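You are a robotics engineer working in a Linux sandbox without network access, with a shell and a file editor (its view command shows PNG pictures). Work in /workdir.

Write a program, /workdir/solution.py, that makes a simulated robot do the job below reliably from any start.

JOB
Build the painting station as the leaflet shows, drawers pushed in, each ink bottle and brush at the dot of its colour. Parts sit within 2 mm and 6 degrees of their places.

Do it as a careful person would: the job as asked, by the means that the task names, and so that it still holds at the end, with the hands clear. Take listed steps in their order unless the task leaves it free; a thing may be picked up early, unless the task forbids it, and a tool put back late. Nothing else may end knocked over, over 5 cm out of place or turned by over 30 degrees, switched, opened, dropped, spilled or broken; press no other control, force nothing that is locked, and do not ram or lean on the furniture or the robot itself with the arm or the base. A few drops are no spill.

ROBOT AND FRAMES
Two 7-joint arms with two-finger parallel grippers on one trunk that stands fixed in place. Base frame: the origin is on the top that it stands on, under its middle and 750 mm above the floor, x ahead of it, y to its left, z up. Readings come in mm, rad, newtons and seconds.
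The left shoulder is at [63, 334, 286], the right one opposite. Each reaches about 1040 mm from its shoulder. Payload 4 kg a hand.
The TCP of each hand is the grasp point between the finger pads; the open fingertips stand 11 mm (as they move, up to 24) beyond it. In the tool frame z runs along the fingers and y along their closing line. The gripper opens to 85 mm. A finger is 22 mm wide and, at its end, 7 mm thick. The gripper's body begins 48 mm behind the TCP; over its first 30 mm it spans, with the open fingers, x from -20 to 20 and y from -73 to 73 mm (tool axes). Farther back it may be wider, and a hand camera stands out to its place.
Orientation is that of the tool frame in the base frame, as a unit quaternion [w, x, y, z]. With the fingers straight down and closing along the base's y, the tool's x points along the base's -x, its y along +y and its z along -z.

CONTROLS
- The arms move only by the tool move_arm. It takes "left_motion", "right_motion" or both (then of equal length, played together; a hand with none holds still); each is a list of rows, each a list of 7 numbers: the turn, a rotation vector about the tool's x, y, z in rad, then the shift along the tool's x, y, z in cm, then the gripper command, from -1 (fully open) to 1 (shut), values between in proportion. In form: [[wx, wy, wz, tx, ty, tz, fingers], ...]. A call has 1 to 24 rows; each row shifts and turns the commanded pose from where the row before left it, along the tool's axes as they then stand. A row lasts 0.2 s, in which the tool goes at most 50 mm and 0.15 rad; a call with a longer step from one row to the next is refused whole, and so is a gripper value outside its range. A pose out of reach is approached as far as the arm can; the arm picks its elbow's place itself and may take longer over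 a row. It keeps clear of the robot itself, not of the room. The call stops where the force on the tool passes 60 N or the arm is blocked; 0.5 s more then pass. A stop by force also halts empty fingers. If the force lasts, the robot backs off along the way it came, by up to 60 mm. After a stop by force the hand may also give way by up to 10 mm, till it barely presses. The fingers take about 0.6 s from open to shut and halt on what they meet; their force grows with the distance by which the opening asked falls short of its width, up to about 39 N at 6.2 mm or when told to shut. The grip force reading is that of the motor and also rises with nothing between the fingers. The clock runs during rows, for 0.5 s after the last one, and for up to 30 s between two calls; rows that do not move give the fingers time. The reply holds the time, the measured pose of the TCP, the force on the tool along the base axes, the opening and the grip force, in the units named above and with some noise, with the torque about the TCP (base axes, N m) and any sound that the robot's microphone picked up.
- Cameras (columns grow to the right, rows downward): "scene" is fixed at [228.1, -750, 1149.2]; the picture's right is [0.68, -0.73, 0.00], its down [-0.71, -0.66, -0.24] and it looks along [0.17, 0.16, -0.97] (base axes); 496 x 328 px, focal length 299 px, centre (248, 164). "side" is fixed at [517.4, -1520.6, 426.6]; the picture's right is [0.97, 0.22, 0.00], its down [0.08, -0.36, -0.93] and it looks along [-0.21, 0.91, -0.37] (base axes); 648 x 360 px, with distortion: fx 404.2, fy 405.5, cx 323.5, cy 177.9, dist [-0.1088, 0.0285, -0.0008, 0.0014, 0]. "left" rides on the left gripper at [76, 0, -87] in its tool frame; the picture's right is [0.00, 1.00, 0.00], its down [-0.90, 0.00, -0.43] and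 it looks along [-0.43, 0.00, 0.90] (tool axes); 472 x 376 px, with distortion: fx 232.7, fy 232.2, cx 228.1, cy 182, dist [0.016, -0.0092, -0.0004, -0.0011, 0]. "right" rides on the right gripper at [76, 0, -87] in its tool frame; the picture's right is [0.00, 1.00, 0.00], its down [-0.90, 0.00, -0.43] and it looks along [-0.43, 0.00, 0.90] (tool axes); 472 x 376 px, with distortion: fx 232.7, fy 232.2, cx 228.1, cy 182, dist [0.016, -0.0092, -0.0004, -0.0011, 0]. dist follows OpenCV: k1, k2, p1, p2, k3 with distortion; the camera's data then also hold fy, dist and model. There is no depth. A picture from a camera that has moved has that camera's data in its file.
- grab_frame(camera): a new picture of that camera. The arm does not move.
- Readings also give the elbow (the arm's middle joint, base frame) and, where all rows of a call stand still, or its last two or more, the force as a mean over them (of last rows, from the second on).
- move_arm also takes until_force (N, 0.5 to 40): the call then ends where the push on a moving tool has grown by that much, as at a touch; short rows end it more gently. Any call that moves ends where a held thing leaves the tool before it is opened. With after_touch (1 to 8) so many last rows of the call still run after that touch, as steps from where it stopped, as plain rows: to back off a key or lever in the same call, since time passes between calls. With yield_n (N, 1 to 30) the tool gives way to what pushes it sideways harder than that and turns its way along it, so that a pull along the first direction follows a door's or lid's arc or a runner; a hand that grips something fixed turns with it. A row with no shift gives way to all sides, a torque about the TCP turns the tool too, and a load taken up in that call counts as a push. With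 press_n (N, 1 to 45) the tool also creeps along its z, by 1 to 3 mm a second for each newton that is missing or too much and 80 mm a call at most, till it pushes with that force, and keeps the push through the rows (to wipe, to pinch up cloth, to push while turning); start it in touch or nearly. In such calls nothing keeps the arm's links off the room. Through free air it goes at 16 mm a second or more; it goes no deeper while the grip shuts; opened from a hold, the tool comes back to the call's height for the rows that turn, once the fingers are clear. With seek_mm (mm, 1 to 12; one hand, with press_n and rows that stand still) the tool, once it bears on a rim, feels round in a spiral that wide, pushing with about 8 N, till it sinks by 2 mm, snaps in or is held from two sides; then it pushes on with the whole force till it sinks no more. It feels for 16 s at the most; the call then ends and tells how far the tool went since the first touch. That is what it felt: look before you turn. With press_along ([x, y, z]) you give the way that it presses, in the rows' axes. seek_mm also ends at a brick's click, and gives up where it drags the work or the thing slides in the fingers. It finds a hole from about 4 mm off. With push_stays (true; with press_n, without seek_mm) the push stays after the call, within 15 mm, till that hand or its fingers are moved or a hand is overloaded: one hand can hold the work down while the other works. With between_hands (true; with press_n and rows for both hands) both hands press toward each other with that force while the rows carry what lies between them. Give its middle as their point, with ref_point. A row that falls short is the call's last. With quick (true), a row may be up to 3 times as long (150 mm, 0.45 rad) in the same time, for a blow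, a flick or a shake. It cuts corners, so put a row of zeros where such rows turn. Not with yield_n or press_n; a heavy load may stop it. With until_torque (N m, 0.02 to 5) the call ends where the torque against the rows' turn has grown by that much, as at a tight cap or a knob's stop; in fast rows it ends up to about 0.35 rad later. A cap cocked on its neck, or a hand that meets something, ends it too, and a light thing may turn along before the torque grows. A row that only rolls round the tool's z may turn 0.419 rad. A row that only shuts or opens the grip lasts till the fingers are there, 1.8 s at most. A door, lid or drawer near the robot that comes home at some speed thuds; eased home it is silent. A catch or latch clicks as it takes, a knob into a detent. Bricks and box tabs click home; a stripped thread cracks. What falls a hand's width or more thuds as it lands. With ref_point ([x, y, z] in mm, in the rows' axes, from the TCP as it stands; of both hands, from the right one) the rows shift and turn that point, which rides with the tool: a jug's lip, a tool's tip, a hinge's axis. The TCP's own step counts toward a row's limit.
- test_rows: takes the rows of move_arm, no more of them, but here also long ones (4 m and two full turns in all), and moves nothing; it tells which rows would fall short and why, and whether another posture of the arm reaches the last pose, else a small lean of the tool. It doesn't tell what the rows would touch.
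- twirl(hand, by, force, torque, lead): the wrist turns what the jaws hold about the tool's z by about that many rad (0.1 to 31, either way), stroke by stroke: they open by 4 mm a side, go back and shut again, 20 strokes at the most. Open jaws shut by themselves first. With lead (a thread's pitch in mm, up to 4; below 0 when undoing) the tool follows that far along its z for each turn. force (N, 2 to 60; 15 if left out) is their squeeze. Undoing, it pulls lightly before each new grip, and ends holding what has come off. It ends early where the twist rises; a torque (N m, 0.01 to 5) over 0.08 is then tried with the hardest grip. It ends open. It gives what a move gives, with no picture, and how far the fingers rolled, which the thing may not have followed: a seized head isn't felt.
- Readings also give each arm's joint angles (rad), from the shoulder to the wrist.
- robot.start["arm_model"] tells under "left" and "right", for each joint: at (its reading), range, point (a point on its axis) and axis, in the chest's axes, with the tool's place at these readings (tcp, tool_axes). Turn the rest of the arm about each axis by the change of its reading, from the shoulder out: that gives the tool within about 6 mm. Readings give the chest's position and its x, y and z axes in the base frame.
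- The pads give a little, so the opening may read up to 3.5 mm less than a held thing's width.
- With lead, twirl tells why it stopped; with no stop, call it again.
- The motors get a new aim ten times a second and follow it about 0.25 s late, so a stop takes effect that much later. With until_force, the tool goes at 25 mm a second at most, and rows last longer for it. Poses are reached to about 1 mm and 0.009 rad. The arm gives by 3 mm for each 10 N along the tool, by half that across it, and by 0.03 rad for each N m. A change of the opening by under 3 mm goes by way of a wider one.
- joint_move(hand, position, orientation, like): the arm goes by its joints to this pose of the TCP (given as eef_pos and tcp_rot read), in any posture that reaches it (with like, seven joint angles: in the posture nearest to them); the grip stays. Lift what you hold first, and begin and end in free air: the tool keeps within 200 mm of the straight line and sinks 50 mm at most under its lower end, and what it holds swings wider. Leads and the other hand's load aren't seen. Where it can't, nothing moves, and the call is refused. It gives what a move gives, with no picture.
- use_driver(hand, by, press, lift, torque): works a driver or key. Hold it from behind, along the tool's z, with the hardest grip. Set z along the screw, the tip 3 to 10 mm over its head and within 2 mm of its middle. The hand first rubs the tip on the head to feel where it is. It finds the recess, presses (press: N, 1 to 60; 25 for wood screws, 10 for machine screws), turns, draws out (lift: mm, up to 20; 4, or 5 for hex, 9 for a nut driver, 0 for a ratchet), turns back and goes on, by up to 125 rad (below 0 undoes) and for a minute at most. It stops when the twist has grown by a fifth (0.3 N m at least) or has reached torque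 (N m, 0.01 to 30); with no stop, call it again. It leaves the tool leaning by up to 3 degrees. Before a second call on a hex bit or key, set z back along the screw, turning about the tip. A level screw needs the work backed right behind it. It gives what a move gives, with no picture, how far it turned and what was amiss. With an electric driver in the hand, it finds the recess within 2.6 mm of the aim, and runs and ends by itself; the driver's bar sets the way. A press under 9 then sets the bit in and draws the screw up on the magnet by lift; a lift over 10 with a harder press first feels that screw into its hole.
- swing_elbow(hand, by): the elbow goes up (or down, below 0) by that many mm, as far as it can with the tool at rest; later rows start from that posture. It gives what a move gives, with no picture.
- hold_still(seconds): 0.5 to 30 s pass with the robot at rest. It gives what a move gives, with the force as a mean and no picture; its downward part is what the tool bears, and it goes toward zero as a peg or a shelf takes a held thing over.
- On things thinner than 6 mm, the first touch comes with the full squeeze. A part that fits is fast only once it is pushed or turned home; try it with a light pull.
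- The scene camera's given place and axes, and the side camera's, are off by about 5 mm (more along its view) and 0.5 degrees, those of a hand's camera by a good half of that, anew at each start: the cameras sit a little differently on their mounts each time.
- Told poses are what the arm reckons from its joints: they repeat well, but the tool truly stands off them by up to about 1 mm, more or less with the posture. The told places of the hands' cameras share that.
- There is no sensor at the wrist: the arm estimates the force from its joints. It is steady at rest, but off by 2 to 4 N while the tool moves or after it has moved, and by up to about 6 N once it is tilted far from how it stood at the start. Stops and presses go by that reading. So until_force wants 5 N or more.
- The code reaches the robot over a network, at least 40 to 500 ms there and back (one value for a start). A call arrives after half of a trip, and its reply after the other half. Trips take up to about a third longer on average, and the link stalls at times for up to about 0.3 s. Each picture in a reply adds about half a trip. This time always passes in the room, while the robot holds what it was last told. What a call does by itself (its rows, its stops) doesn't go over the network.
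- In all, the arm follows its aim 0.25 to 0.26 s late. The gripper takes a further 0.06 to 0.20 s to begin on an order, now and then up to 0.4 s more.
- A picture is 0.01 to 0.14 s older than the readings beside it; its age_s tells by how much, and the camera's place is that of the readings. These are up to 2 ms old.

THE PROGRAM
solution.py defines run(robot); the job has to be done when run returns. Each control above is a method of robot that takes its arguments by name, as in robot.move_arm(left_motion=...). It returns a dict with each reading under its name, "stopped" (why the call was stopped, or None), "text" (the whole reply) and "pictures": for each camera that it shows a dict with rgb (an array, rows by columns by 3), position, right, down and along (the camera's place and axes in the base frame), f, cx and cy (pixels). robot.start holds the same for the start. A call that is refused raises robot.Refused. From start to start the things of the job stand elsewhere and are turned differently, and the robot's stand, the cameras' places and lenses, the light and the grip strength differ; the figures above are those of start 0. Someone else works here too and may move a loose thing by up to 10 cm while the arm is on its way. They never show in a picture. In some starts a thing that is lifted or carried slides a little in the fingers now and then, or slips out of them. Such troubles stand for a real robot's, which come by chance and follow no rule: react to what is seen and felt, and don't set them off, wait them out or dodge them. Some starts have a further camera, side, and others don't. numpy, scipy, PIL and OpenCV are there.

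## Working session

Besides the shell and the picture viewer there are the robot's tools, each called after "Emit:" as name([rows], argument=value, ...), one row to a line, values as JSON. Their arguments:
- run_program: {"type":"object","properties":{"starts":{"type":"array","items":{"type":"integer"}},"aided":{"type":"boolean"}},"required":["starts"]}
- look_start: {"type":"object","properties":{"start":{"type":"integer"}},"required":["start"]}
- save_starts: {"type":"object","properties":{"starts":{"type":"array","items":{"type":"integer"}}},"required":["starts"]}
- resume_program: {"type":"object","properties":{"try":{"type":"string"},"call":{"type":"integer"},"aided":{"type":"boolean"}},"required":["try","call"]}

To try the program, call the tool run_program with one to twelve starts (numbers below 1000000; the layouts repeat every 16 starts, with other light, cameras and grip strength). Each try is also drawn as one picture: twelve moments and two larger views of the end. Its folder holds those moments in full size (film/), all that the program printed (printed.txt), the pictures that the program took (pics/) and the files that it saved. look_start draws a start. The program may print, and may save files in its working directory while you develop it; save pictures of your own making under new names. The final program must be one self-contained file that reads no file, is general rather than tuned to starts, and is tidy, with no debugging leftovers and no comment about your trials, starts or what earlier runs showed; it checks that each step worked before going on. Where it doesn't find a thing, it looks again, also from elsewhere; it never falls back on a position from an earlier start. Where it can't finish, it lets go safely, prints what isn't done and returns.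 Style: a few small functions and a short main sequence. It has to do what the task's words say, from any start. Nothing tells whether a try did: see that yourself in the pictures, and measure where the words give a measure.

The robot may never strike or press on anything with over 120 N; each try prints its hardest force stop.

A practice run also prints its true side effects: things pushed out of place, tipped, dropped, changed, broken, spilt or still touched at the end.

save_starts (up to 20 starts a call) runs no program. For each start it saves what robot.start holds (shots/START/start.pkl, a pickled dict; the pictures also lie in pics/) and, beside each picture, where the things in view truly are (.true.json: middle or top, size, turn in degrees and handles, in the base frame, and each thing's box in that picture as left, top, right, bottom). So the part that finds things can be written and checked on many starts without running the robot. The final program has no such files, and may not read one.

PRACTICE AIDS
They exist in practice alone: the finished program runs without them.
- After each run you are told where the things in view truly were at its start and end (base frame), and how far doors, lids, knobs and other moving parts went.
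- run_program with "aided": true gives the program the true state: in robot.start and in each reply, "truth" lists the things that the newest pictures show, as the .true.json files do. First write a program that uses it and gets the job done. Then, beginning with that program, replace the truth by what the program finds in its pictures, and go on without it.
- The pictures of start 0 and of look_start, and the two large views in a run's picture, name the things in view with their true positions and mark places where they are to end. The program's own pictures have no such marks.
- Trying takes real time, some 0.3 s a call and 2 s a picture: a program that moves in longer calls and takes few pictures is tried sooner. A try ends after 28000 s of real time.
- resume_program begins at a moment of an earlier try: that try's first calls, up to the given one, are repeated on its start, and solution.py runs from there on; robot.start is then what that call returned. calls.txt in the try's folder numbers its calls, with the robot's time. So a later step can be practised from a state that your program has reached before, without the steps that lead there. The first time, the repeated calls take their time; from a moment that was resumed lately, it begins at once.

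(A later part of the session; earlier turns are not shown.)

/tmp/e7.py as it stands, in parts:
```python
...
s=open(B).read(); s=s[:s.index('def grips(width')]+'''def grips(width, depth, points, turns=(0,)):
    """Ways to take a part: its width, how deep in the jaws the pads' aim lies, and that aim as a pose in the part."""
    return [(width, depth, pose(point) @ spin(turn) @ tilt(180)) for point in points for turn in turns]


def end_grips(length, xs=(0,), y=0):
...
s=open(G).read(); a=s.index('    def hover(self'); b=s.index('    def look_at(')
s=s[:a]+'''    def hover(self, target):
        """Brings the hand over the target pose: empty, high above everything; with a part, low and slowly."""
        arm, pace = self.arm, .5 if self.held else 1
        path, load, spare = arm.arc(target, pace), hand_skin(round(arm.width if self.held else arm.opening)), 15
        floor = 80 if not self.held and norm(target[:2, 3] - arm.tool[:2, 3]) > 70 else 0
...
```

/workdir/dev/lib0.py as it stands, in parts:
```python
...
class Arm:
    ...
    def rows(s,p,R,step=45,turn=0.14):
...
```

Emit:
run_program(starts=[80,81,82,83,84,85,86,87], aided=false)

```text
start 80: the program ran to its end; ended at 1053 s after 396 calls; force stops 0; side effects: none; picture: runs/023_start80/film.png
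truly, at the start (base frame, mm): station base middle [246.0, -572.0, 21.0], turned 106.0 degrees; station upright middle [195.0, -880.0, 40.0], turned 90.0 degrees; station upright middle [195.0, -835.0, 40.0], turned 90.0 degrees; station upright middle [195.0, -790.0, 40.0], turned 90.0 degrees; bottle deck middle [426.0, -574.0, 15.0], turned -16.0 degrees; little drawer middle [237.0, -1042.0, 15.0], turned -69.0 degrees; little drawer middle [290.0, -789.0, 24.0], turned 88.0 degrees; rail post middle [270.0, -410.0, 43.0], turned 90.0 degrees; rail post middle [270.0, -350.0, 43.0], turned 90.0 degrees; brush rail middle [391.0, -416.0, 14.0], turned 69.0 degrees; water pot middle [340.0, -277.0, 29.0], turned 159.0 degrees; yellow ink bottle middle [462.0, -779.0, 45.0], turned 147.0 degrees; orange ink bottle middle [400.0, -319.0, 45.0], turned -35.0 degrees; purple ink bottle middle [465.0, -998.0, 10.0], turned 175.0 degrees; teal ink bottle middle [495.0, -821.0, 36.0], turned 137.0 degrees; red mop brush middle [185.0, -321.0, 94.0], turned 90.0 degrees
truly, at the end (base frame, mm): station base middle [246.0, -572.0, 21.0], turned 106.0 degrees; station upright middle [261.0, -685.0, 40.0], turned 106.0 degrees; station upright middle [245.0, -629.0, 40.0], turned 106.0 degrees; station upright middle [229.0, -573.0, 40.0], turned 106.0 degrees; bottle deck middle [245.0, -629.0, 62.0], turned 105.0 degrees; little drawer middle [244.0, -599.0, 40.0], turned 106.0 degrees; little drawer middle [259.0, -655.0, 40.0], turned 106.0 degrees; rail post middle [187.0, -471.0, 47.0], turned 107.0 degrees; rail post middle [209.0, -551.0, 47.0], turned 1.0 degrees; brush rail middle [198.0, -512.0, 74.0], turned 106.0 degrees; water pot middle [248.0, -498.0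, 39.0], turned -149.0 degrees; yellow ink bottle middle [251.0, -670.0, 96.0], turned -6.0 degrees; orange ink bottle middle [245.0, -648.0, 96.0], turned 0.0 degrees; purple ink bottle middle [236.0, -614.0, 96.0], turned 104.0 degrees; teal ink bottle middle [229.0, -591.0, 96.0], turned -109.0 degrees; red mop brush middle [202.0, -527.0, 99.0], turned 108.0 degrees

start 81: the program ran to its end; ended at 679 s after 362 calls; force stops 0; side effects: none; picture: runs/023_start81/film.png
truly, at the start (base frame, mm): station base middle [275.0, -600.0, 21.0], turned 90.0 degrees; station upright middle [195.0, -880.0, 40.0], turned 90.0 degrees; station upright middle [195.0, -835.0, 40.0], turned 90.0 degrees; station upright middle [195.0, -790.0, 40.0], turned 90.0 degrees; bottle deck middle [409.0, -627.0, 15.0], turned -121.0 degrees; little drawer middle [301.0, -990.0, 15.0], turned 85.0 degrees; little drawer middle [305.0, -789.0, 24.0], turned -74.0 degrees; rail post middle [270.0, -410.0, 43.0], turned 90.0 degrees; rail post middle [270.0, -350.0, 43.0], turned 90.0 degrees; brush rail middle [381.0, -415.0, 14.0], turned 18.0 degrees; water pot middle [207.0, -256.0, 29.0], turned -12.0 degrees; yellow ink bottle middle [423.0, -808.0, 45.0], turned 175.0 degrees; orange ink bottle middle [399.0, -305.0, 45.0], turned -9.0 degrees; purple ink bottle middle [379.0, -912.0, 45.0], turned -50.0 degrees; teal ink bottle middle [451.0, -875.0, 45.0], turned -131.0 degrees; red mop brush middle [185.0, -321.0, 94.0], turned 90.0 degrees
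truly, at the end (base frame, mm): station base middle [275.0, -600.0, 21.0], turned 90.0 degrees; station upright middle [259.0, -654.0, 40.0], turned 90.0 degrees; station upright middle [259.0, -712.0, 40.0], turned 90.0 degrees; station upright middle [259.0, -596.0, 40.0], turned 90.0 degrees; bottle deck middle [260.0, -654.0, 62.0], turned 90.0 degrees; little drawer middle [266.0, -626.0, 40.0], turned 90.0 degrees; little drawer middle [266.0, -683.0, 40.0], turned 90.0 degrees; rail post middle [245.0, -570.0, 47.0], turned -161.0 degrees; rail post middle [245.0, -486.0, 47.0], turned 110.0 degrees; brush rail middle [245.0, -528.0, 74.0], turned 90.0 degrees; water pot middle [298.0, -528.0, 39.0], turned -3.0 degrees; yellow ink bottle middle [255.0, -695.0, 96.0], turned -123.0 degrees; orange ink bottle middle [255.0, -671.0, 96.0], turned -12.0 degrees; purple ink bottle middle [254.0, -637.0, 96.0], turned -28.0 degrees; teal ink bottle middle [255.0, -613.0, 96.0], turned -116.0 degrees; red mop brush middle [245.0, -544.0, 99.0], turned 63.0 degrees
rail: the fingers met something beside it

start 82: the program ran to its end; ended at 712 s after 343 calls; force stops 0; side effects: none; picture: runs/023_start82/film.png
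truly, at the start (base frame, mm): station base middle [325.0, -600.0, 21.0], turned 90.0 degrees; station upright middle [245.0, -880.0, 40.0], turned 90.0 degrees; station upright middle [245.0, -835.0, 40.0], turned 90.0 degrees; station upright middle [245.0, -790.0, 40.0], turned 90.0 degrees; bottle deck middle [475.0, -632.0, 15.0], turned -43.0 degrees; little drawer middle [412.0, -942.0, 24.0], turned 123.0 degrees; little drawer middle [376.0, -814.0, 24.0], turned -66.0 degrees; rail post middle [320.0, -410.0, 43.0], turned 90.0 degrees; rail post middle [320.0, -350.0, 43.0], turned 90.0 degrees; brush rail middle [275.0, -231.0, 13.0], turned 71.0 degrees; water pot middle [370.0, -377.0, 29.0], turned 69.0 degrees; yellow ink bottle middle [447.0, -814.0, 45.0], turned 108.0 degrees; orange ink bottle middle [476.0, -353.0, 45.0], turned -134.0 degrees; purple ink bottle middle [358.0, -1035.0, 36.0], turned -28.0 degrees; teal ink bottle middle [546.0, -849.0, 36.0], turned 99.0 degrees; red mop brush middle [235.0, -321.0, 94.0], turned 90.0 degrees
truly, at the end (base frame, mm): station base middle [325.0, -601.0, 21.0], turned 90.0 degrees; station upright middle [310.0, -597.0, 40.0], turned -90.0 degrees; station upright middle [309.0, -714.0, 40.0], turned 90.0 degrees; station upright middle [309.0, -655.0, 40.0], turned 90.0 degrees; bottle deck middle [309.0, -656.0, 62.0], turned 90.0 degrees; little drawer middle [316.0, -626.0, 40.0], turned 90.0 degrees; little drawer middle [316.0, -685.0, 40.0], turned 90.0 degrees; rail post middle [295.0, -487.0, 47.0], turned 73.0 degrees; rail post middle [295.0, -571.0, 47.0], turned 166.0 degrees; brush rail middle [296.0, -529.0, 74.0], turned 90.0 degrees; water pot middle [347.0, -529.0, 39.0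], turned 172.0 degrees; yellow ink bottle middle [304.0, -698.0, 96.0], turned -135.0 degrees; orange ink bottle middle [305.0, -673.0, 96.0], turned -7.0 degrees; purple ink bottle middle [305.0, -639.0, 96.0], turned -34.0 degrees; teal ink bottle middle [304.0, -615.0, 96.0], turned 109.0 degrees; red mop brush middle [296.0, -545.0, 99.0], turned 49.0 degrees

start 83: the program ran to its end; ended at 621 s after 333 calls; force stops 0; side effects: none; picture: runs/023_start83/film.png
truly, at the start (base frame, mm): station base middle [326.0, -587.0, 21.0], turned 91.0 degrees; station upright middle [249.0, -868.0, 40.0], turned 91.0 degrees; station upright middle [249.0, -823.0, 40.0], turned 91.0 degrees; station upright middle [248.0, -778.0, 40.0], turned 91.0 degrees; bottle deck middle [481.0, -595.0, 15.0], turned 91.0 degrees; little drawer middle [365.0, -927.0, 24.0], turned 161.0 degrees; little drawer middle [333.0, -765.0, 24.0], turned -4.0 degrees; rail post middle [319.0, -397.0, 43.0], turned 91.0 degrees; rail post middle [318.0, -337.0, 43.0], turned 91.0 degrees; brush rail middle [448.0, -461.0, 14.0], turned 124.0 degrees; water pot middle [499.0, -231.0, 29.0], turned 48.0 degrees; yellow ink bottle middle [465.0, -710.0, 45.0], turned 89.0 degrees; orange ink bottle middle [426.0, -241.0, 45.0], turned -59.0 degrees; purple ink bottle middle [490.0, -918.0, 45.0], turned -84.0 degrees; teal ink bottle middle [439.0, -782.0, 45.0], turned -72.0 degrees; red mop brush middle [233.0, -309.0, 94.0], turned 91.0 degrees
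truly, at the end (base frame, mm): station base middle [325.0, -587.0, 21.0], turned 90.0 degrees; station upright middle [309.0, -584.0, 40.0], turned 90.0 degrees; station upright middle [310.0, -700.0, 40.0], turned 90.0 degrees; station upright middle [310.0, -642.0, 40.0], turned 90.0 degrees; bottle deck middle [309.0, -642.0, 62.0], turned 91.0 degrees; little drawer middle [316.0, -613.0, 40.0], turned 90.0 degrees; little drawer middle [316.0, -671.0, 40.0], turned 90.0 degrees; rail post middle [295.0, -474.0, 47.0], turned 37.0 degrees; rail post middle [295.0, -558.0, 47.0], turned 165.0 degrees; brush rail middle [295.0, -516.0, 74.0], turned 90.0 degrees; water pot middle [347.0, -516.0, 39.0], turned 83.0 degrees; yellow ink bottle middle [305.0, -684.0, 96.0], turned 39.0 degrees; orange ink bottle middle [305.0, -659.0, 96.0], turned 78.0 degrees; purple ink bottle middle [304.0, -625.0, 96.0], turned -88.0 degrees; teal ink bottle middle [303.0, -601.0, 96.0], turned -58.0 degrees; red mop brush middle [294.0, -531.0, 99.0], turned -111.0 degrees

start 84: the program ran to its end; ended at 635 s after 334 calls; force stops 0; side effects: none; picture: runs/023_start84/film.png
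truly, at the start (base frame, mm): station base middle [277.0, -580.0, 21.0], turned 91.0 degrees; station upright middle [202.0, -861.0, 40.0], turned 91.0 degrees; station upright middle [201.0, -816.0, 40.0], turned 91.0 degrees; station upright middle [200.0, -771.0, 40.0], turned 91.0 degrees; bottle deck middle [453.0, -586.0, 15.0], turned -98.0 degrees; little drawer middle [304.0, -900.0, 24.0], turned 9.0 degrees; little drawer middle [305.0, -792.0, 24.0], turned 58.0 degrees; rail post middle [269.0, -390.0, 43.0], turned 91.0 degrees; rail post middle [268.0, -330.0, 43.0], turned 91.0 degrees; brush rail middle [457.0, -204.0, 12.0], turned 51.0 degrees; water pot middle [366.0, -244.0, 29.0], turned -132.0 degrees; yellow ink bottle middle [449.0, -751.0, 45.0], turned 115.0 degrees; orange ink bottle middle [389.0, -302.0, 45.0], turned 50.0 degrees; purple ink bottle middle [240.0, -1008.0, 36.0], turned -9.0 degrees; teal ink bottle middle [465.0, -826.0, 45.0], turned -88.0 degrees; red mop brush middle [183.0, -302.0, 94.0], turned 91.0 degrees
truly, at the end (base frame, mm): station base middle [277.0, -580.0, 21.0], turned 91.0 degrees; station upright middle [263.0, -692.0, 40.0], turned 91.0 degrees; station upright middle [262.0, -634.0, 40.0], turned 91.0 degrees; station upright middle [261.0, -576.0, 40.0], turned 91.0 degrees; bottle deck middle [262.0, -635.0, 62.0], turned 91.0 degrees; little drawer middle [269.0, -664.0, 40.0], turned 91.0 degrees; little drawer middle [268.0, -605.0, 40.0], turned 91.0 degrees; rail post middle [245.0, -467.0, 47.0], turned 94.0 degrees; rail post middle [247.0, -551.0, 47.0], turned -166.0 degrees; brush rail middle [246.0, -509.0, 74.0], turned 91.0 degrees; water pot middle [298.0, -507.0, 39.0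], turned 101.0 degrees; yellow ink bottle middle [257.0, -676.0, 96.0], turned 142.0 degrees; orange ink bottle middle [257.0, -651.0, 96.0], turned 41.0 degrees; purple ink bottle middle [257.0, -618.0, 96.0], turned 23.0 degrees; teal ink bottle middle [257.0, -594.0, 96.0], turned -74.0 degrees; red mop brush middle [247.0, -524.0, 99.0], turned 117.0 degrees

start 85: the program ran to its end; ended at 837 s after 346 calls; force stops 0; side effects: none; picture: runs/023_start85/film.png
truly, at the start (base frame, mm): station base middle [280.0, -590.0, 21.0], turned 90.0 degrees; station upright middle [202.0, -870.0, 40.0], turned 90.0 degrees; station upright middle [202.0, -825.0, 40.0], turned 90.0 degrees; station upright middle [201.0, -780.0, 40.0], turned 90.0 degrees; bottle deck middle [456.0, -575.0, 15.0], turned 68.0 degrees; little drawer middle [340.0, -979.0, 19.0], turned -71.0 degrees; little drawer middle [297.0, -777.0, 24.0], turned -1.0 degrees; rail post middle [274.0, -400.0, 43.0], turned 90.0 degrees; rail post middle [273.0, -340.0, 43.0], turned 90.0 degrees; brush rail middle [374.0, -491.0, 14.0], turned -90.0 degrees; water pot middle [350.0, -363.0, 29.0], turned 34.0 degrees; yellow ink bottle middle [415.0, -700.0, 45.0], turned -110.0 degrees; orange ink bottle middle [467.0, -313.0, 45.0], turned 87.0 degrees; purple ink bottle middle [424.0, -896.0, 45.0], turned -134.0 degrees; teal ink bottle middle [381.0, -770.0, 45.0], turned 128.0 degrees; red mop brush middle [188.0, -311.0, 94.0], turned 90.0 degrees
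truly, at the end (base frame, mm): station base middle [280.0, -590.0, 21.0], turned 90.0 degrees; station upright middle [264.0, -702.0, 40.0], turned 90.0 degrees; station upright middle [264.0, -644.0, 40.0], turned 90.0 degrees; station upright middle [264.0, -586.0, 40.0], turned 90.0 degrees; bottle deck middle [264.0, -644.0, 62.0], turned 90.0 degrees; little drawer middle [270.0, -615.0, 40.0], turned 90.0 degrees; little drawer middle [270.0, -672.0, 40.0], turned 90.0 degrees; rail post middle [249.0, -560.0, 47.0], turned -167.0 degrees; rail post middle [249.0, -476.0, 47.0], turned 92.0 degrees; brush rail middle [249.0, -518.0, 74.0], turned 90.0 degrees; water pot middle [301.0, -518.0, 39.0], turned 114.0 degrees; yellow ink bottle middle [259.0, -685.0, 96.0], turned -15.0 degrees; orange ink bottle middle [259.0, -661.0, 96.0], turned 55.0 degrees; purple ink bottle middle [259.0, -627.0, 96.0], turned -124.0 degrees; teal ink bottle middle [258.0, -603.0, 96.0], turned 152.0 degrees; red mop brush middle [250.0, -533.0, 99.0], turned 120.0 degrees

start 86: the program ran to its end; ended at 672 s after 331 calls; force stops 0; side effects: none; picture: runs/023_start86/film.png
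truly, at the start (base frame, mm): station base middle [233.0, -648.0, 21.0], turned 66.0 degrees; station upright middle [191.0, -910.0, 40.0], turned 89.0 degrees; station upright middle [192.0, -865.0, 40.0], turned 89.0 degrees; station upright middle [192.0, -820.0, 40.0], turned 89.0 degrees; bottle deck middle [432.0, -726.0, 15.0], turned -2.0 degrees; little drawer middle [283.0, -908.0, 24.0], turned -149.0 degrees; little drawer middle [310.0, -827.0, 24.0], turned 89.0 degrees; rail post middle [274.0, -441.0, 43.0], turned 89.0 degrees; rail post middle [276.0, -381.0, 43.0], turned 89.0 degrees; brush rail middle [362.0, -422.0, 14.0], turned 163.0 degrees; water pot middle [199.0, -300.0, 29.0], turned -173.0 degrees; yellow ink bottle middle [470.0, -821.0, 45.0], turned -50.0 degrees; orange ink bottle middle [431.0, -280.0, 45.0], turned -108.0 degrees; purple ink bottle middle [390.0, -906.0, 45.0], turned 79.0 degrees; teal ink bottle middle [446.0, -871.0, 45.0], turned 44.0 degrees; red mop brush middle [191.0, -350.0, 94.0], turned 89.0 degrees
truly, at the end (base frame, mm): station base middle [232.0, -648.0, 21.0], turned 66.0 degrees; station upright middle [219.0, -638.0, 40.0], turned -114.0 degrees; station upright middle [171.0, -744.0, 40.0], turned 66.0 degrees; station upright middle [195.0, -691.0, 40.0], turned 66.0 degrees; bottle deck middle [195.0, -691.0, 62.0], turned 66.0 degrees; little drawer middle [189.0, -720.0, 40.0], turned 66.0 degrees; little drawer middle [213.0, -667.0, 40.0], turned 66.0 degrees; rail post middle [217.0, -608.0, 47.0], turned 162.0 degrees; rail post middle [251.0, -532.0, 47.0], turned 121.0 degrees; brush rail middle [234.0, -570.0, 74.0], turned 66.0 degrees; water pot middle [281.0, -591.0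, 40.0], turned 123.0 degrees; yellow ink bottle middle [173.0, -727.0, 96.0], turned -170.0 degrees; orange ink bottle middle [183.0, -705.0, 96.0], turned -37.0 degrees; purple ink bottle middle [197.0, -674.0, 96.0], turned 71.0 degrees; teal ink bottle middle [207.0, -652.0, 96.0], turned 60.0 degrees; red mop brush middle [226.0, -584.0, 99.0], turned 117.0 degrees

start 87: the program ran to its end; ended at 848 s after 365 calls; force stops 0; side effects: none; picture: runs/023_start87/film.png
truly, at the start (base frame, mm): station base middle [199.0, -627.0, 21.0], turned -94.0 degrees; station upright middle [195.0, -880.0, 40.0], turned 90.0 degrees; station upright middle [195.0, -835.0, 40.0], turned 90.0 degrees; station upright middle [195.0, -790.0, 40.0], turned 90.0 degrees; bottle deck middle [392.0, -641.0, 15.0], turned 89.0 degrees; little drawer middle [359.0, -948.0, 24.0], turned 161.0 degrees; little drawer middle [329.0, -785.0, 24.0], turned -29.0 degrees; rail post middle [270.0, -410.0, 43.0], turned 90.0 degrees; rail post middle [270.0, -350.0, 43.0], turned 90.0 degrees; brush rail middle [469.0, -441.0, 14.0], turned 109.0 degrees; water pot middle [363.0, -488.0, 29.0], turned 12.0 degrees; yellow ink bottle middle [479.0, -710.0, 45.0], turned 130.0 degrees; orange ink bottle middle [482.0, -278.0, 45.0], turned -34.0 degrees; purple ink bottle middle [496.0, -845.0, 36.0], turned -138.0 degrees; teal ink bottle middle [400.0, -808.0, 45.0], turned 49.0 degrees; red mop brush middle [185.0, -321.0, 94.0], turned 90.0 degrees
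truly, at the end (base frame, mm): station base middle [200.0, -627.0, 21.0], turned -94.0 degrees; station upright middle [224.0, -517.0, 40.0], turned 86.0 degrees; station upright middle [220.0, -574.0, 40.0], turned 86.0 degrees; station upright middle [216.0, -632.0, 40.0], turned 86.0 degrees; bottle deck middle [220.0, -575.0, 62.0], turned -94.0 degrees; little drawer middle [215.0, -545.0, 40.0], turned -94.0 degrees; little drawer middle [211.0, -603.0, 40.0], turned -94.0 degrees; rail post middle [222.0, -743.0, 47.0], turned -93.0 degrees; rail post middle [227.0, -659.0, 47.0], turned -10.0 degrees; brush rail middle [224.0, -701.0, 74.0], turned -94.0 degrees; water pot middle [173.0, -697.0, 39.0], turned 67.0 degrees; yellow ink bottle middle [228.0, -535.0, 96.0], turned 176.0 degrees; orange ink bottle middle [227.0, -559.0, 96.0], turned -35.0 degrees; purple ink bottle middle [224.0, -593.0, 96.0], turned -137.0 degrees; teal ink bottle middle [222.0, -616.0, 96.0], turned 77.0 degrees; red mop brush middle [225.0, -684.0, 99.0], turned -120.0 degrees
```

```bash
cd /workdir; cp solution.py dev/final_023.py; cp -r src dev/src_023; ls runs/023_start80 runs/023_start80/film; for s in 80 81 82 83 84 85 86 87; do echo $s; cat runs/023_start$s/printed.txt; done
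```

```text
runs/023_start80:
calls.txt
film
film.png
pics
printed.txt
solution.py

runs/023_start80/film:
00_0s.png
01_28s.png
02_104s.png
03_134s.png
04_169s.png
05_213s.png
06_305s.png
07_397s.png
08_492s.png
09_610s.png
10_948s.png
11_1053s.png
80
81
rail: the fingers met something beside it
82
83
84
85
86
87
```

View /workdir/runs/023_start80/film.png

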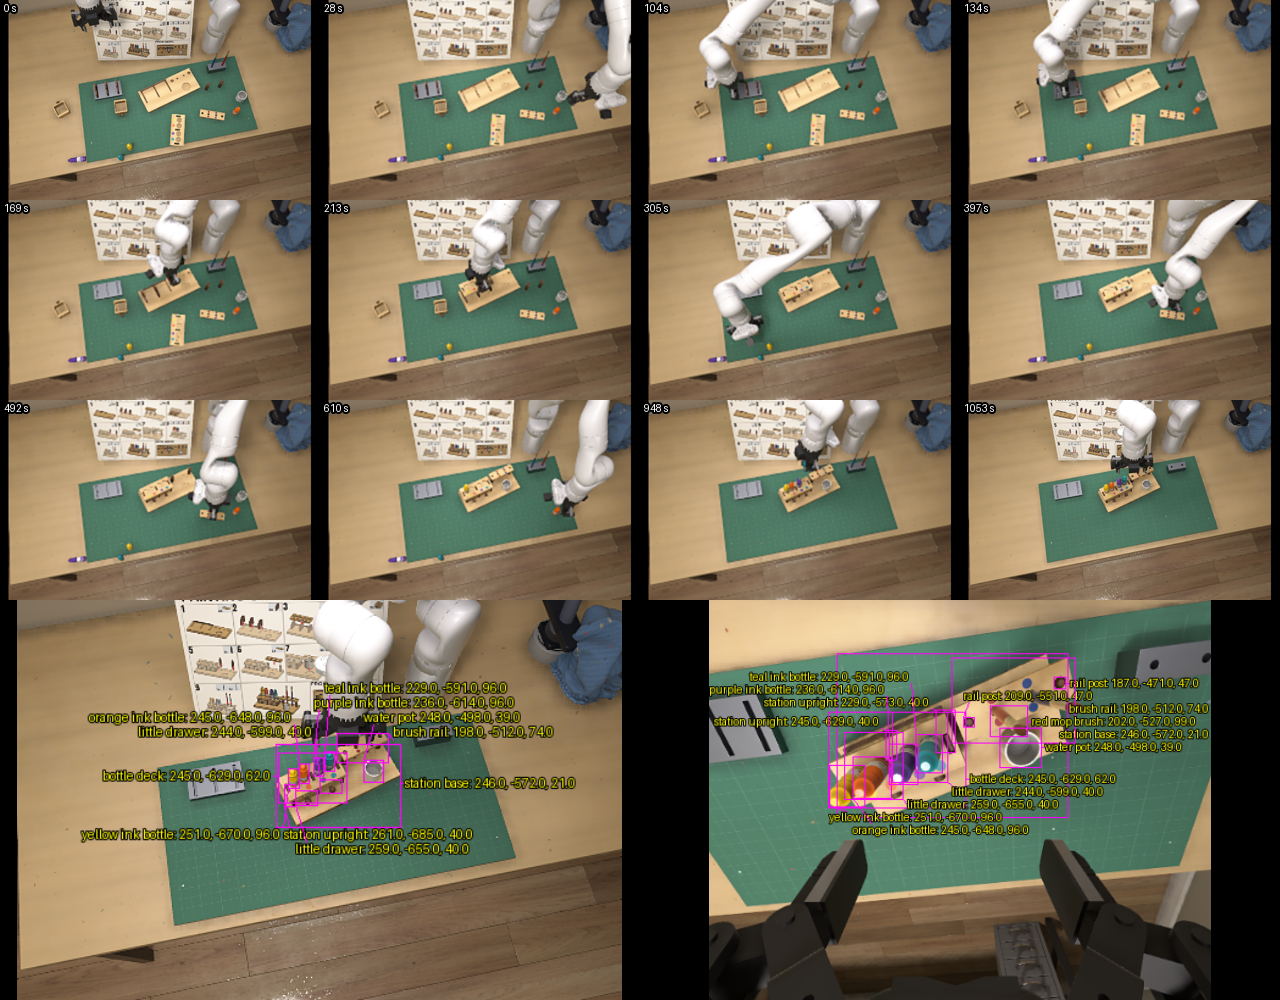

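```bash
cd /workdir; ls runs/023_start80/pics | tail -6; cat > dev/ends.py <<'E'
import sys,glob,cv2,numpy as np
run=sys.argv[1]; rows=[]
for d in sorted(glob.glob(f'/workdir/runs/{run}_start*'),key=lambda s:int(s.split('start')[1])):
    p=sorted(glob.glob(d+'/pics/*right.png'))[-4:]
    ims=[cv2.imread(x)[10:270,60:410] for x in (p[0],p[2])] if p else []
    im=np.hstack(ims); cv2.putText(im,d.split('start')[1],(5,20),0,.7,(255,255,255),2); rows.append(im)
while len(rows)%2: rows.append(0*rows[0])
cv2.imwrite('/workdir/v/a.png',np.vstack([np.hstack(rows[i:i+2]) for i in range(0,len(rows),2)]))
E
python dev/ends.py 023
```

```text
439_right.json
439_right.png
441_right.json
441_right.png
444_right.json
444_right.png
```

View /workdir/v/a.png

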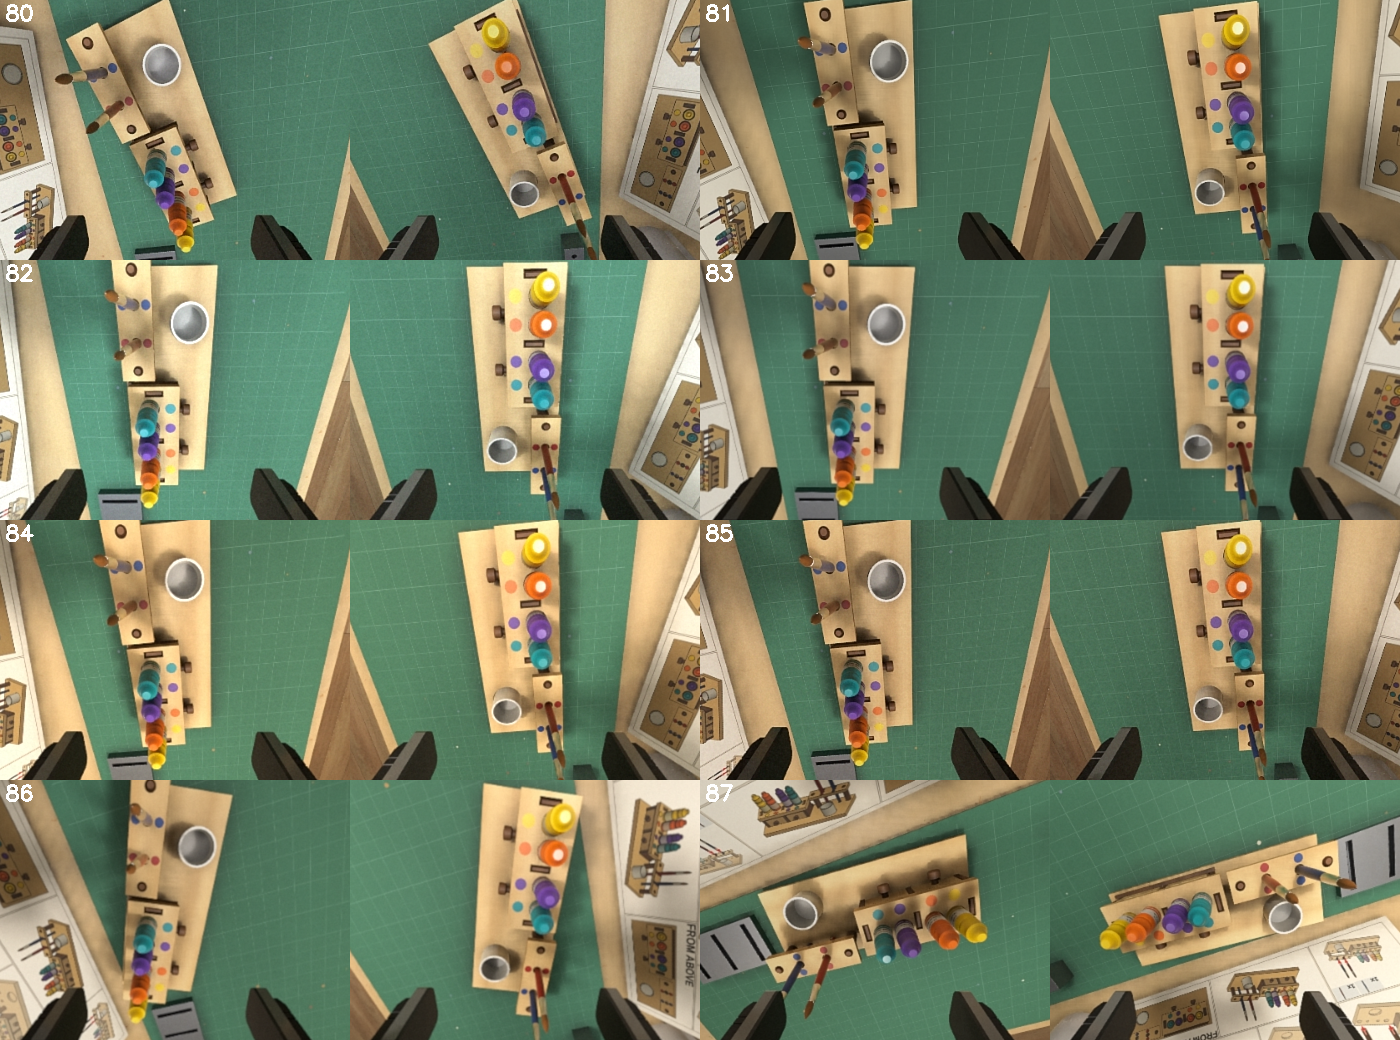

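```bash
cd /workdir; grep -n "" runs/022_start76/log.txt | sed -n '/red brush$/,$p' | grep -v " goal \| hold " | cut -c1-170 | head -120; cat dev/t36.py dev/t37.py dev/h.py
```

```text
329:[206 1783s c630] red brush
330:[206 1794s c633]       joint_move [ 20.  21.  -1. 110.   1.  80.  -1.]
331:[207 1794s c634]    plan red brush [ 238.8 -262.8   12.2] score 0.92 cost 3.1 tilt 30/30
333:[208 1808s c639]       text: heard: thud
334:[208 1811s c641]    DROP: red brush f 0.34 [ 261. -319.  286.]
335:[208 1811s c641] red brush: dropped
336:[208 1814s c643]    search: red brush
337:[212 1830s c651]    found: [ 159. -291.   26.] [ 0.9 -0.1  0.3] err 1
338:[213 1859s c653]    search: red brush
339:[217 1873s c661]    found: [ 159. -291.   26.] [ 0.9 -0.1  0.3] err 1
340:[217 1873s c661]    plan red brush [  82.7 -280.8   -0.4] score 0.85 cost 10.8 tilt 29/60
341:[218 1889s c664]    search: red brush
342:[222 1903s c672]    found: [ 158. -291.   26.] [ 0.9 -0.1  0.3] err 1
343:[222 1903s c672] red brush: no grip reaches it
344:[222 1933s c678]       joint_move [ 39.   7.  -1. 122.   6.  81. 116.]
345:[223 1933s c679]    search: red brush
346:[227 1947s c687]    found: [ 158. -291.   26.] [ 0.9 -0.1  0.3] err 1
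347:[227 1947s c687]    plan red brush [  82.5 -280.7   -0.7] score 0.67 cost 10.8 tilt 29/60
348:[228 1965s c690]    search: red brush
349:[232 1979s c698]    found: [ 158. -291.   26.] [ 0.9 -0.1  0.3] err 1
350:[232 1979s c698] red brush: no grip reaches it
351:[232 2009s c704]       joint_move [ 40.   7.  -0. 122.   6.  81. 116.]
352:[233 2009s c705]    search: red brush
353:[237 2023s c713]    found: [ 159. -291.   27.] [ 0.9 -0.1  0.3] err 1
354:[237 2023s c713]    plan red brush [  82.8 -280.6   -0.2] score 0.67 cost 10.8 tilt 29/60
355:[238 2040s c716]    search: red brush
356:[242 2054s c724]    found: [ 158. -291.   26.] [ 0.9 -0.1  0.3] err 1
357:[242 2054s c724] red brush: no grip reaches it
358:[242 2085s c730]       joint_move [ 39.   6.  -3. 122.   7.  81. 116.]
359:[243 2085s c731]    search: red brush
360:[247 2099s c739]    found: [ 158. -291.   26.] [-0.9  0.1 -0.3] err 1
361:[247 2099s c739]    plan red brush [ 233.7 -300.8   52.8] score 0.65 cost 6.8 tilt 29/-1
362:[248 2120s c741]    plan red brush [ 234.4 -300.    53.9] score 0.87 cost 6.6 tilt 29/-1
364:[249 2141s c745]    put: away
365:[249 2141s c745]    relay
366:[249 2163s c746]       text: right hand out of reach, approached as far as the arm can: row 21 (row 21: joint 6 at its end (1 is at the shoulder); short by 16.0 mm an
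367:[249 2163s c747]       text: right hand out of reach, approached as far as the arm can: row 1 (row 1: joint 6 at its end (1 is at the shoulder); short by 3.0 mm and 0
368:[249 2167s c749]       hold_still [-97. -28. -70.  91. -13. 109.  -4.]
369:[249 2174s c751]       joint_move [  4.  -0. -10.  86.   3. 110. -46.]
371:[250 2174s c752]    slid: [-3.5 -0.8  3.4] [ 0.5 14.5  3.5] agree 0.46
372:[250 2174s c752] red brush: it has shifted in the fingers
373:[250 2184s c754]    put: away
374:[250 2184s c754]    relay
376:[251 2207s c757]    slid: [3.6 0.4 5.3] [-1.8 23.2 -1.4] agree 0.75
377:[251 2207s c757] red brush: it has shifted in the fingers
378:[251 2211s c759]    put: away
379:[251 2211s c759]    relay
382:[254 2260s c768]    search: red brush
383:[258 2275s c776]    found: [ 419. -398.   12.] [-0.  1. -0.] err 1
384:[258 2317s c780]       joint_move [  21.   28.   -1.  117.   37.   52. -137.]
385:[259 2317s c781]    search: red brush
386:[262 2337s c790]       joint_move [-12.  14.  -1. 110.   0.  55. 135.]
387:[263 2337s c791]    found: [ 419. -398.   13.] [-0.  1. -0.] err 1
388:[263 2337s c791] red brush: no grip reaches it
389:[263 2370s c797]       joint_move [  21.   28.   -0.  117.   37.   52. -137.]
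390:[264 2370s c798]    search: red brush
391:[267 2390s c807]       joint_move [-12.  15.  -1. 110.   1.  55. 134.]
392:[268 2390s c808]    found: [ 419. -398.   13.] [-0.  1. -0.] err 1
393:[268 2412s c812]       joint_move [  21.   28.   -1.  117.   37.   52. -137.]
394:[269 2412s c813]    search: red brush
395:[272 2431s c822]       joint_move [-12.  15.  -2. 110.   1.  56. 134.]
396:[273 2431s c823]    found: [ 419. -398.   13.] [-0.  1. -0.] err 1
397:[273 2431s c823] red brush: no grip reaches it
398:[273 2465s c829]       joint_move [  21.   29.   -0.  117.   37.   52. -137.]
399:[274 2465s c830]    search: red brush
400:[277 2485s c839]       joint_move [-12.  15.  -1. 110.   1.  55. 134.]
401:[278 2485s c840]    found: [ 419. -398.   13.] [-0.  1. -0.] err 1
402:[278 2507s c844]       joint_move [  21.   28.    0.  117.   37.   51. -137.]
403:[279 2507s c845]    search: red brush
404:[282 2527s c854]       joint_move [-12.  15.  -1. 110.   0.  55. 135.]
405:[283 2527s c855]    found: [ 419. -398.   12.] [-0.  1. -0.] err 1
406:[283 2527s c855] red brush: no grip reaches it
407:[283 2560s c861]       joint_move [  22.   29.    0.  117.   37.   52. -138.]
408:[284 2560s c862]    plan red brush [ 421.6 -479.1   12.3] score 0.75 cost 9.4 tilt 30/60
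410:[285 2575s c866]    relay
413:[288 2613s c875]    search: red brush
414:[291 2632s c884]       joint_move [-11.  15.  -1. 110.   0.  55. 135.]
415:[292 2632s c885]    found: [ 418. -395.   13.] [-0.  1. -0.] err 1
416:[292 2632s c885]    plan red brush [ 417.9 -475.8   13. ] score 0.63 cost 10.1 tilt 30/60
417:[292 2654s c889]       joint_move [  21.   29.   -1.  116.   36.   54. -139.]
418:[293 2654s c890]    search: red brush
419:[296 2673s c899]       joint_move [-11.  14.  -1. 110.   0.  55. 135.]
420:[297 2673s c900]    found: [ 418. -395.   13.] [-0.  1. -0.] err 1
421:[297 2673s c900] red brush: no grip reaches it
422:[297 2706s c906]       joint_move [  22.   29.    1.  116.   36.   52. -139.]
423:[298 2706s c907]    search: red brush
424:[301 2726s c916]       joint_move [-12.  15.  -2. 110.   0.  55. 134.]
425:[302 2726s c917]    found: [ 418. -395.   13.] [-0.  1. -0.] err 1
426:[302 2747s c921]       joint_move [  21.   29.   -1.  116.   36.   54. -139.]
427:[303 2747s c922]    search: red brush
428:[306 2767s c931]       joint_move [-12.  14.  -1. 110.   0.  55. 135.]
429:[307 2767s c932]    found: [ 418. -395.   13.] [-0.  1. -0.] err 1
430:[307 2767s c932] red brush: no grip reaches it
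431:[307 2798s c938]       joint_move [  21.   30.   -1.  115.   36.   54. -138.]
432:[308 2798s c939]    search: red brush
433:[311 2819s c948]       joint_move [-12.  15.  -1. 110.   0.  55. 135.]
434:[312 2819s c949]    found: [ 418. -395.   12.] [-0.  1. -0.] err 1
435:[312 2840s c953]       joint_move [  21.   29.   -1.  116.   36.   53. -139.]
436:[313 2840s c954]    plan red brush [ 418.1 -475.5   12.4] score 0.80 cost 9.3 tilt 30/60
444:[317 2876s c966]    seat [ 2.02 -1.14  0.17] [-0.  -0.5 -0.3] False
446:[318 2876s c967]    seat [ 2.21 -0.46  0.17] [-0.1 -0.4 -0.2] False
448:[319 2879s c970]    sits [ 0.05  0.89 -0.39] [-0.6 -0.2 -0. ] 0.89 True 
449:[319 2879s c970] blue brush
450:[320 2885s c972]    plan blue brush [ 235.3 -313.4   12.1] score 0.90 cost 4.2 tilt 30/30
452:[321 2899s c977]       text: heard: thud
453:[321 2902s c979]    DROP: blue brush f 0.71 [ 233. -422.  223.]
454:[321 2902s c979] blue brush: dropped
455:[321 2905s c981]    search: blue brush
456:[325 2920s c989]    found: [ 171. -446.   10.] [-0.7 -0.7 -0.1] err ?
457:[325 2920s c989]    search: blue brush
458:[329 2961s c997]    found: [ 171. -446.   11.] [-0.7 -0.7 -0.1] err ?
459:[329 2961s c997]    search: blue brush
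460:[333 2975s c1005]    found: [ 171. -446.   10.] [-0.7 -0.7 -0.1] err ?
461:[333 2975s c1005] blue brush: no grip reaches it
462:[333 2979s c1007]    search: blue brush
463:[337 2992s c1015]    found: [ 171. -446.   10.] [-0.7 -0.7 -0.1] err ?
464:[337 2992s c1015]    search: blue brush
465:[341 3006s c1023]    found: [ 171. -446.   10.] [-0.7 -0.7 -0.1] err ?
466:[341 3006s c1023] blue brush: no grip reaches it
467:[341 3009s c1025]    search: blue brush
# t36.py run:n:part ... : orbit search then plan (cached pose)
from h import *
C='/workdir/dev/found.pkl'; cache=pickle.load(open(C,'rb')) if os.path.exists(C) else {}
for a in sys.argv[1:]:
    r,n,k=a.split(':'); n=int(n); b,_,d=restore(r,n); p=b.parts[int(k)]
    if a not in cache:
        recs=[pickle.load(open(f'{rundir(r)}/v{i:03d}.pkl','rb')) for i in range(n,n+4)]
        views=[View(b.arm.camera,x['picture'],x['state']['width']) for x in recs]; p.at=None
        c=np.mean([carry(v.tool,[0,0,(v.tool[2,3]-9)/-v.tool[2,2]]) for v in views],0)
        b.update(Chart(views,(c[0]-170,c[0]+170),(c[1]-170,c[1]+170)),p); cache[a]=p.at; pickle.dump(cache,open(C,'wb'))
    p.at=cache[a]; t0=time.time(); m=b.plan(p)
    print(a,p.name,carry(p.at,p.shape.middle).round(),'stand',b.stand()[:2,3].round(),'%.0fs'%(time.time()-t0),'NONE' if m.tool is None else ('GRASP ONLY',m.cost,m.width,m.opening) if m.target is None else ('cost %.1f'%m.cost,m.width,m.opening,'tilt %.0f'%angle(m.tool[:3,2],-UP),'to',carry(m.target,p.shape.middle).round(),m.target[2,:3].round(1)),flush=True)
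from h import *
import collections
cache=pickle.load(open('/workdir/dev/found.pkl','rb'))
for a in sys.argv[1:]:
    r,n,k=a.split(':'); b,_,d=restore(r,int(n)); p=b.parts[int(k)]; p.at=at=cache[a]
    O=b.obstacles(p); pl=Planner(b.arm,p,O); own=Heights([(p.shape,raised(at,4))],2); print(a,at[:3].round(2).tolist())
    singles=[(n,Heights([o],2)) for n,o in zip(['column','mat','stand']+[t.name for t in b.things if t.at is not None and t is not p],O)]
    if p.shape.round: at=at@spin(np.degrees(np.arctan2(at[2,1],at[2,0])))
    for width,depth,aim in p.grips+p.spare_grips:
        why=collections.Counter()
        for turn in p.turns:
          for lean in (-8,8,*range(-180,180,15)):
            tool=at@turn@aim@tilt(lean)@pose(UP*(depth-fingertip(width)))
            if not hangs_down(tool): continue
            pads=np.vstack(fingers(width)[0:3:2]); tool=raised(tool,max(0,1.8-pl.tight.gap(tool,pads))); bite=(at@turn@aim)[2,3]-carry(tool,pads)[:,2].min()
            if bite<1: why['bite%.0f'%np.clip(bite,-3,1)]+=1
            elif own.gap(tool,hand_skin(width+7))<0: why['own']+=1
            elif b.arm.strain(tool)+b.arm.strain(raised(tool,100))==np.inf: why['reach']+=1
            else: why[' '.join(n for n,h in singles if min(h.gap(tool,hand_skin(w)) for w in (width,width+7))<.5) or 'OK']+=1
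        print('   ',width,aim[:3,3],dict(why))
    G=pl.grasps(p.at,p.grips+p.spare_grips,7); print('   grasps',len(G),'rests ok',[sum(pl.best(G,x).cost<np.inf for x in pl.rests([t])) for t in p.rests],pl.rests(p.rests)[0][:3,3])
import sys, glob, pickle, types, time, os
import numpy as np, cv2
sys.path.insert(0,'/workdir')
from tools import mont
np.set_printoptions(precision=2,suppress=True,linewidth=170)
def build():
    src=''.join(open(f).read() for f in sorted(glob.glob('/workdir/src/?_*.py')))
    t='/workdir/dev/sol%d.tmp'%os.getpid(); open(t,'w').write(src); os.replace(t,'/workdir/dev/sol.py')
build()
sys.path.insert(0,'/workdir/dev')
from sol import *
import sol
RUNS=sorted(glob.glob('/workdir/runs/012_start*'))+['/workdir/runs/010_start98','/workdir/runs/010_start100','/workdir/runs/011_start96']
def tool_of(o):
    q=o['right_tcp_rot']; return pose(o['right_eef_pos'],Rotation.from_quat([*q[1:],q[0]]).as_rotvec(degrees=True))
def rd(run,i): return pickle.load(open(f'{run}/o{i:03d}.pkl','rb'))
def loadrun(run,ids):
    os_=[rd(run,i) for i in ids]
    st=pickle.load(open('/workdir/shots/1/start.pkl','rb'))
    cam=Camera(tool_of(os_[0]['last']),os_[0]['pictures']['right']) if 'last' in os_[0] else Camera(tool_of(st),st['pictures']['right'])
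    return cam,[View(cam,o['pictures']['right'],o['last']['right_width'] if 'last' in o else 85) for o in os_]
def draw(view,items,s=3,box=None,others=()):
    im=np.ascontiguousarray(np.asarray(view.picture['rgb'])[...,::-1]); im=(255*(im/255)**.75).astype(np.uint8)
    im=cv2.resize(im,None,fx=s,fy=s,interpolation=cv2.INTER_CUBIC)
    m=cv2.resize(view.free,None,fx=s,fy=s,interpolation=cv2.INTER_NEAREST); im[cv2.Canny((m*255).astype(np.uint8),50,100)>0]=(255,128,0)
    for shape,at in items:
        e=Edges(view,shape,at,[o for o in list(items)+list(others) if o[1] is not at],2); px=view.project(carry(at,e.points)); ok=(abs(e.misses(at))<.8)&(e.weights>.1)
        for p,k in zip(px,ok): cv2.circle(im,tuple(int(v) for v in (((p+.5)*s-.5)*16).round()),14 if s>2 else 8,(255,255,255) if k else (0,0,255),-1,16,4)
    if box is not None:
        c=view.project(np.array(box[0],float)); r=box[1]; im=cv2.getRectSubPix(im,(2*r*s,2*r*s),tuple(float(v) for v in (c+.5)*s))
    return im
KIND={'station base':BASE,'station upright':UPRIGHT,'bottle deck':DECK,'little drawer':DRAWER,'rail post':POST,'brush rail':RAIL,'water pot':POT}
for k in INKS: KIND[k+' ink bottle']=bottle_shape(k)
KIND['red mop brush']=brush_shape('red')
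def tpose(t):
    s=KIND[t['name']]; return pose(t['centre'])@spin(t['yaw'])@pose(-s.middle)
class _R: start=pickle.load(open('/workdir/shots/0/start.pkl','rb'))
def rundir(r): return sorted(glob.glob('/workdir/runs/%s*'%r))[-1]
def restore(r,n):
    """-> bench, view, record"""
    d=pickle.load(open(f'{rundir(r)}/v{n:03d}.pkl','rb')); s=d['state']; b=Builder(_R); b.held_width=s.get('held_width',s['width']); cam=b.arm.camera
    cam.told,cam.mount,cam.mat=s['told'],s['mount'],s['green']
    for t,at,f in zip(b.things,s['at'],s['fitted']): t.at,t.fitted=at,f
    b.held=None if s['held'] is None else b.things[s['held']]; b.hold=s['hold']
    if s['mat']: b.mat=(holder_shape(s['mat'][0][0]*2,s['mat'][0][1]*2,9,9),s['mat'][1])
    b.arm.width,b.arm.opening,b.arm.angles=s['width'],s['opening'],s['angles']
    v=View(cam,d['picture'],s['width']); b.arm.tool=v.tool
    return b,v,d
def label(im,t): cv2.putText(im,t,(4,14),0,.5,(0,255,255),1,16); return im
```

```bash
cd /workdir/dev; cat show.py; python show.py 022_start76 258 268 212 217 s=2 c=2
```

```text
# show.py run n n n ... [s=2] [c=3] [raw] [box=l,t,r,b]
from h import *
o=dict(a.split('=') for a in sys.argv[2:] if '=' in a); s=int(o.get('s',1)); ims=[]
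for n in [int(a) for a in sys.argv[2:] if a.isdigit()]:
    b,v,d=restore(sys.argv[1],n); im=draw(v,[] if 'raw' in sys.argv else b.others(),s)
    if 'box' in o: l,t,r,bt=[int(x)*s for x in o['box'].split(',')]; im=im[t:bt,l:r].copy()
    ims.append(label(im,f"{n} {d['tag']}"))
mont(ims,'/workdir/v/a.png',int(o.get('c',3)))
```

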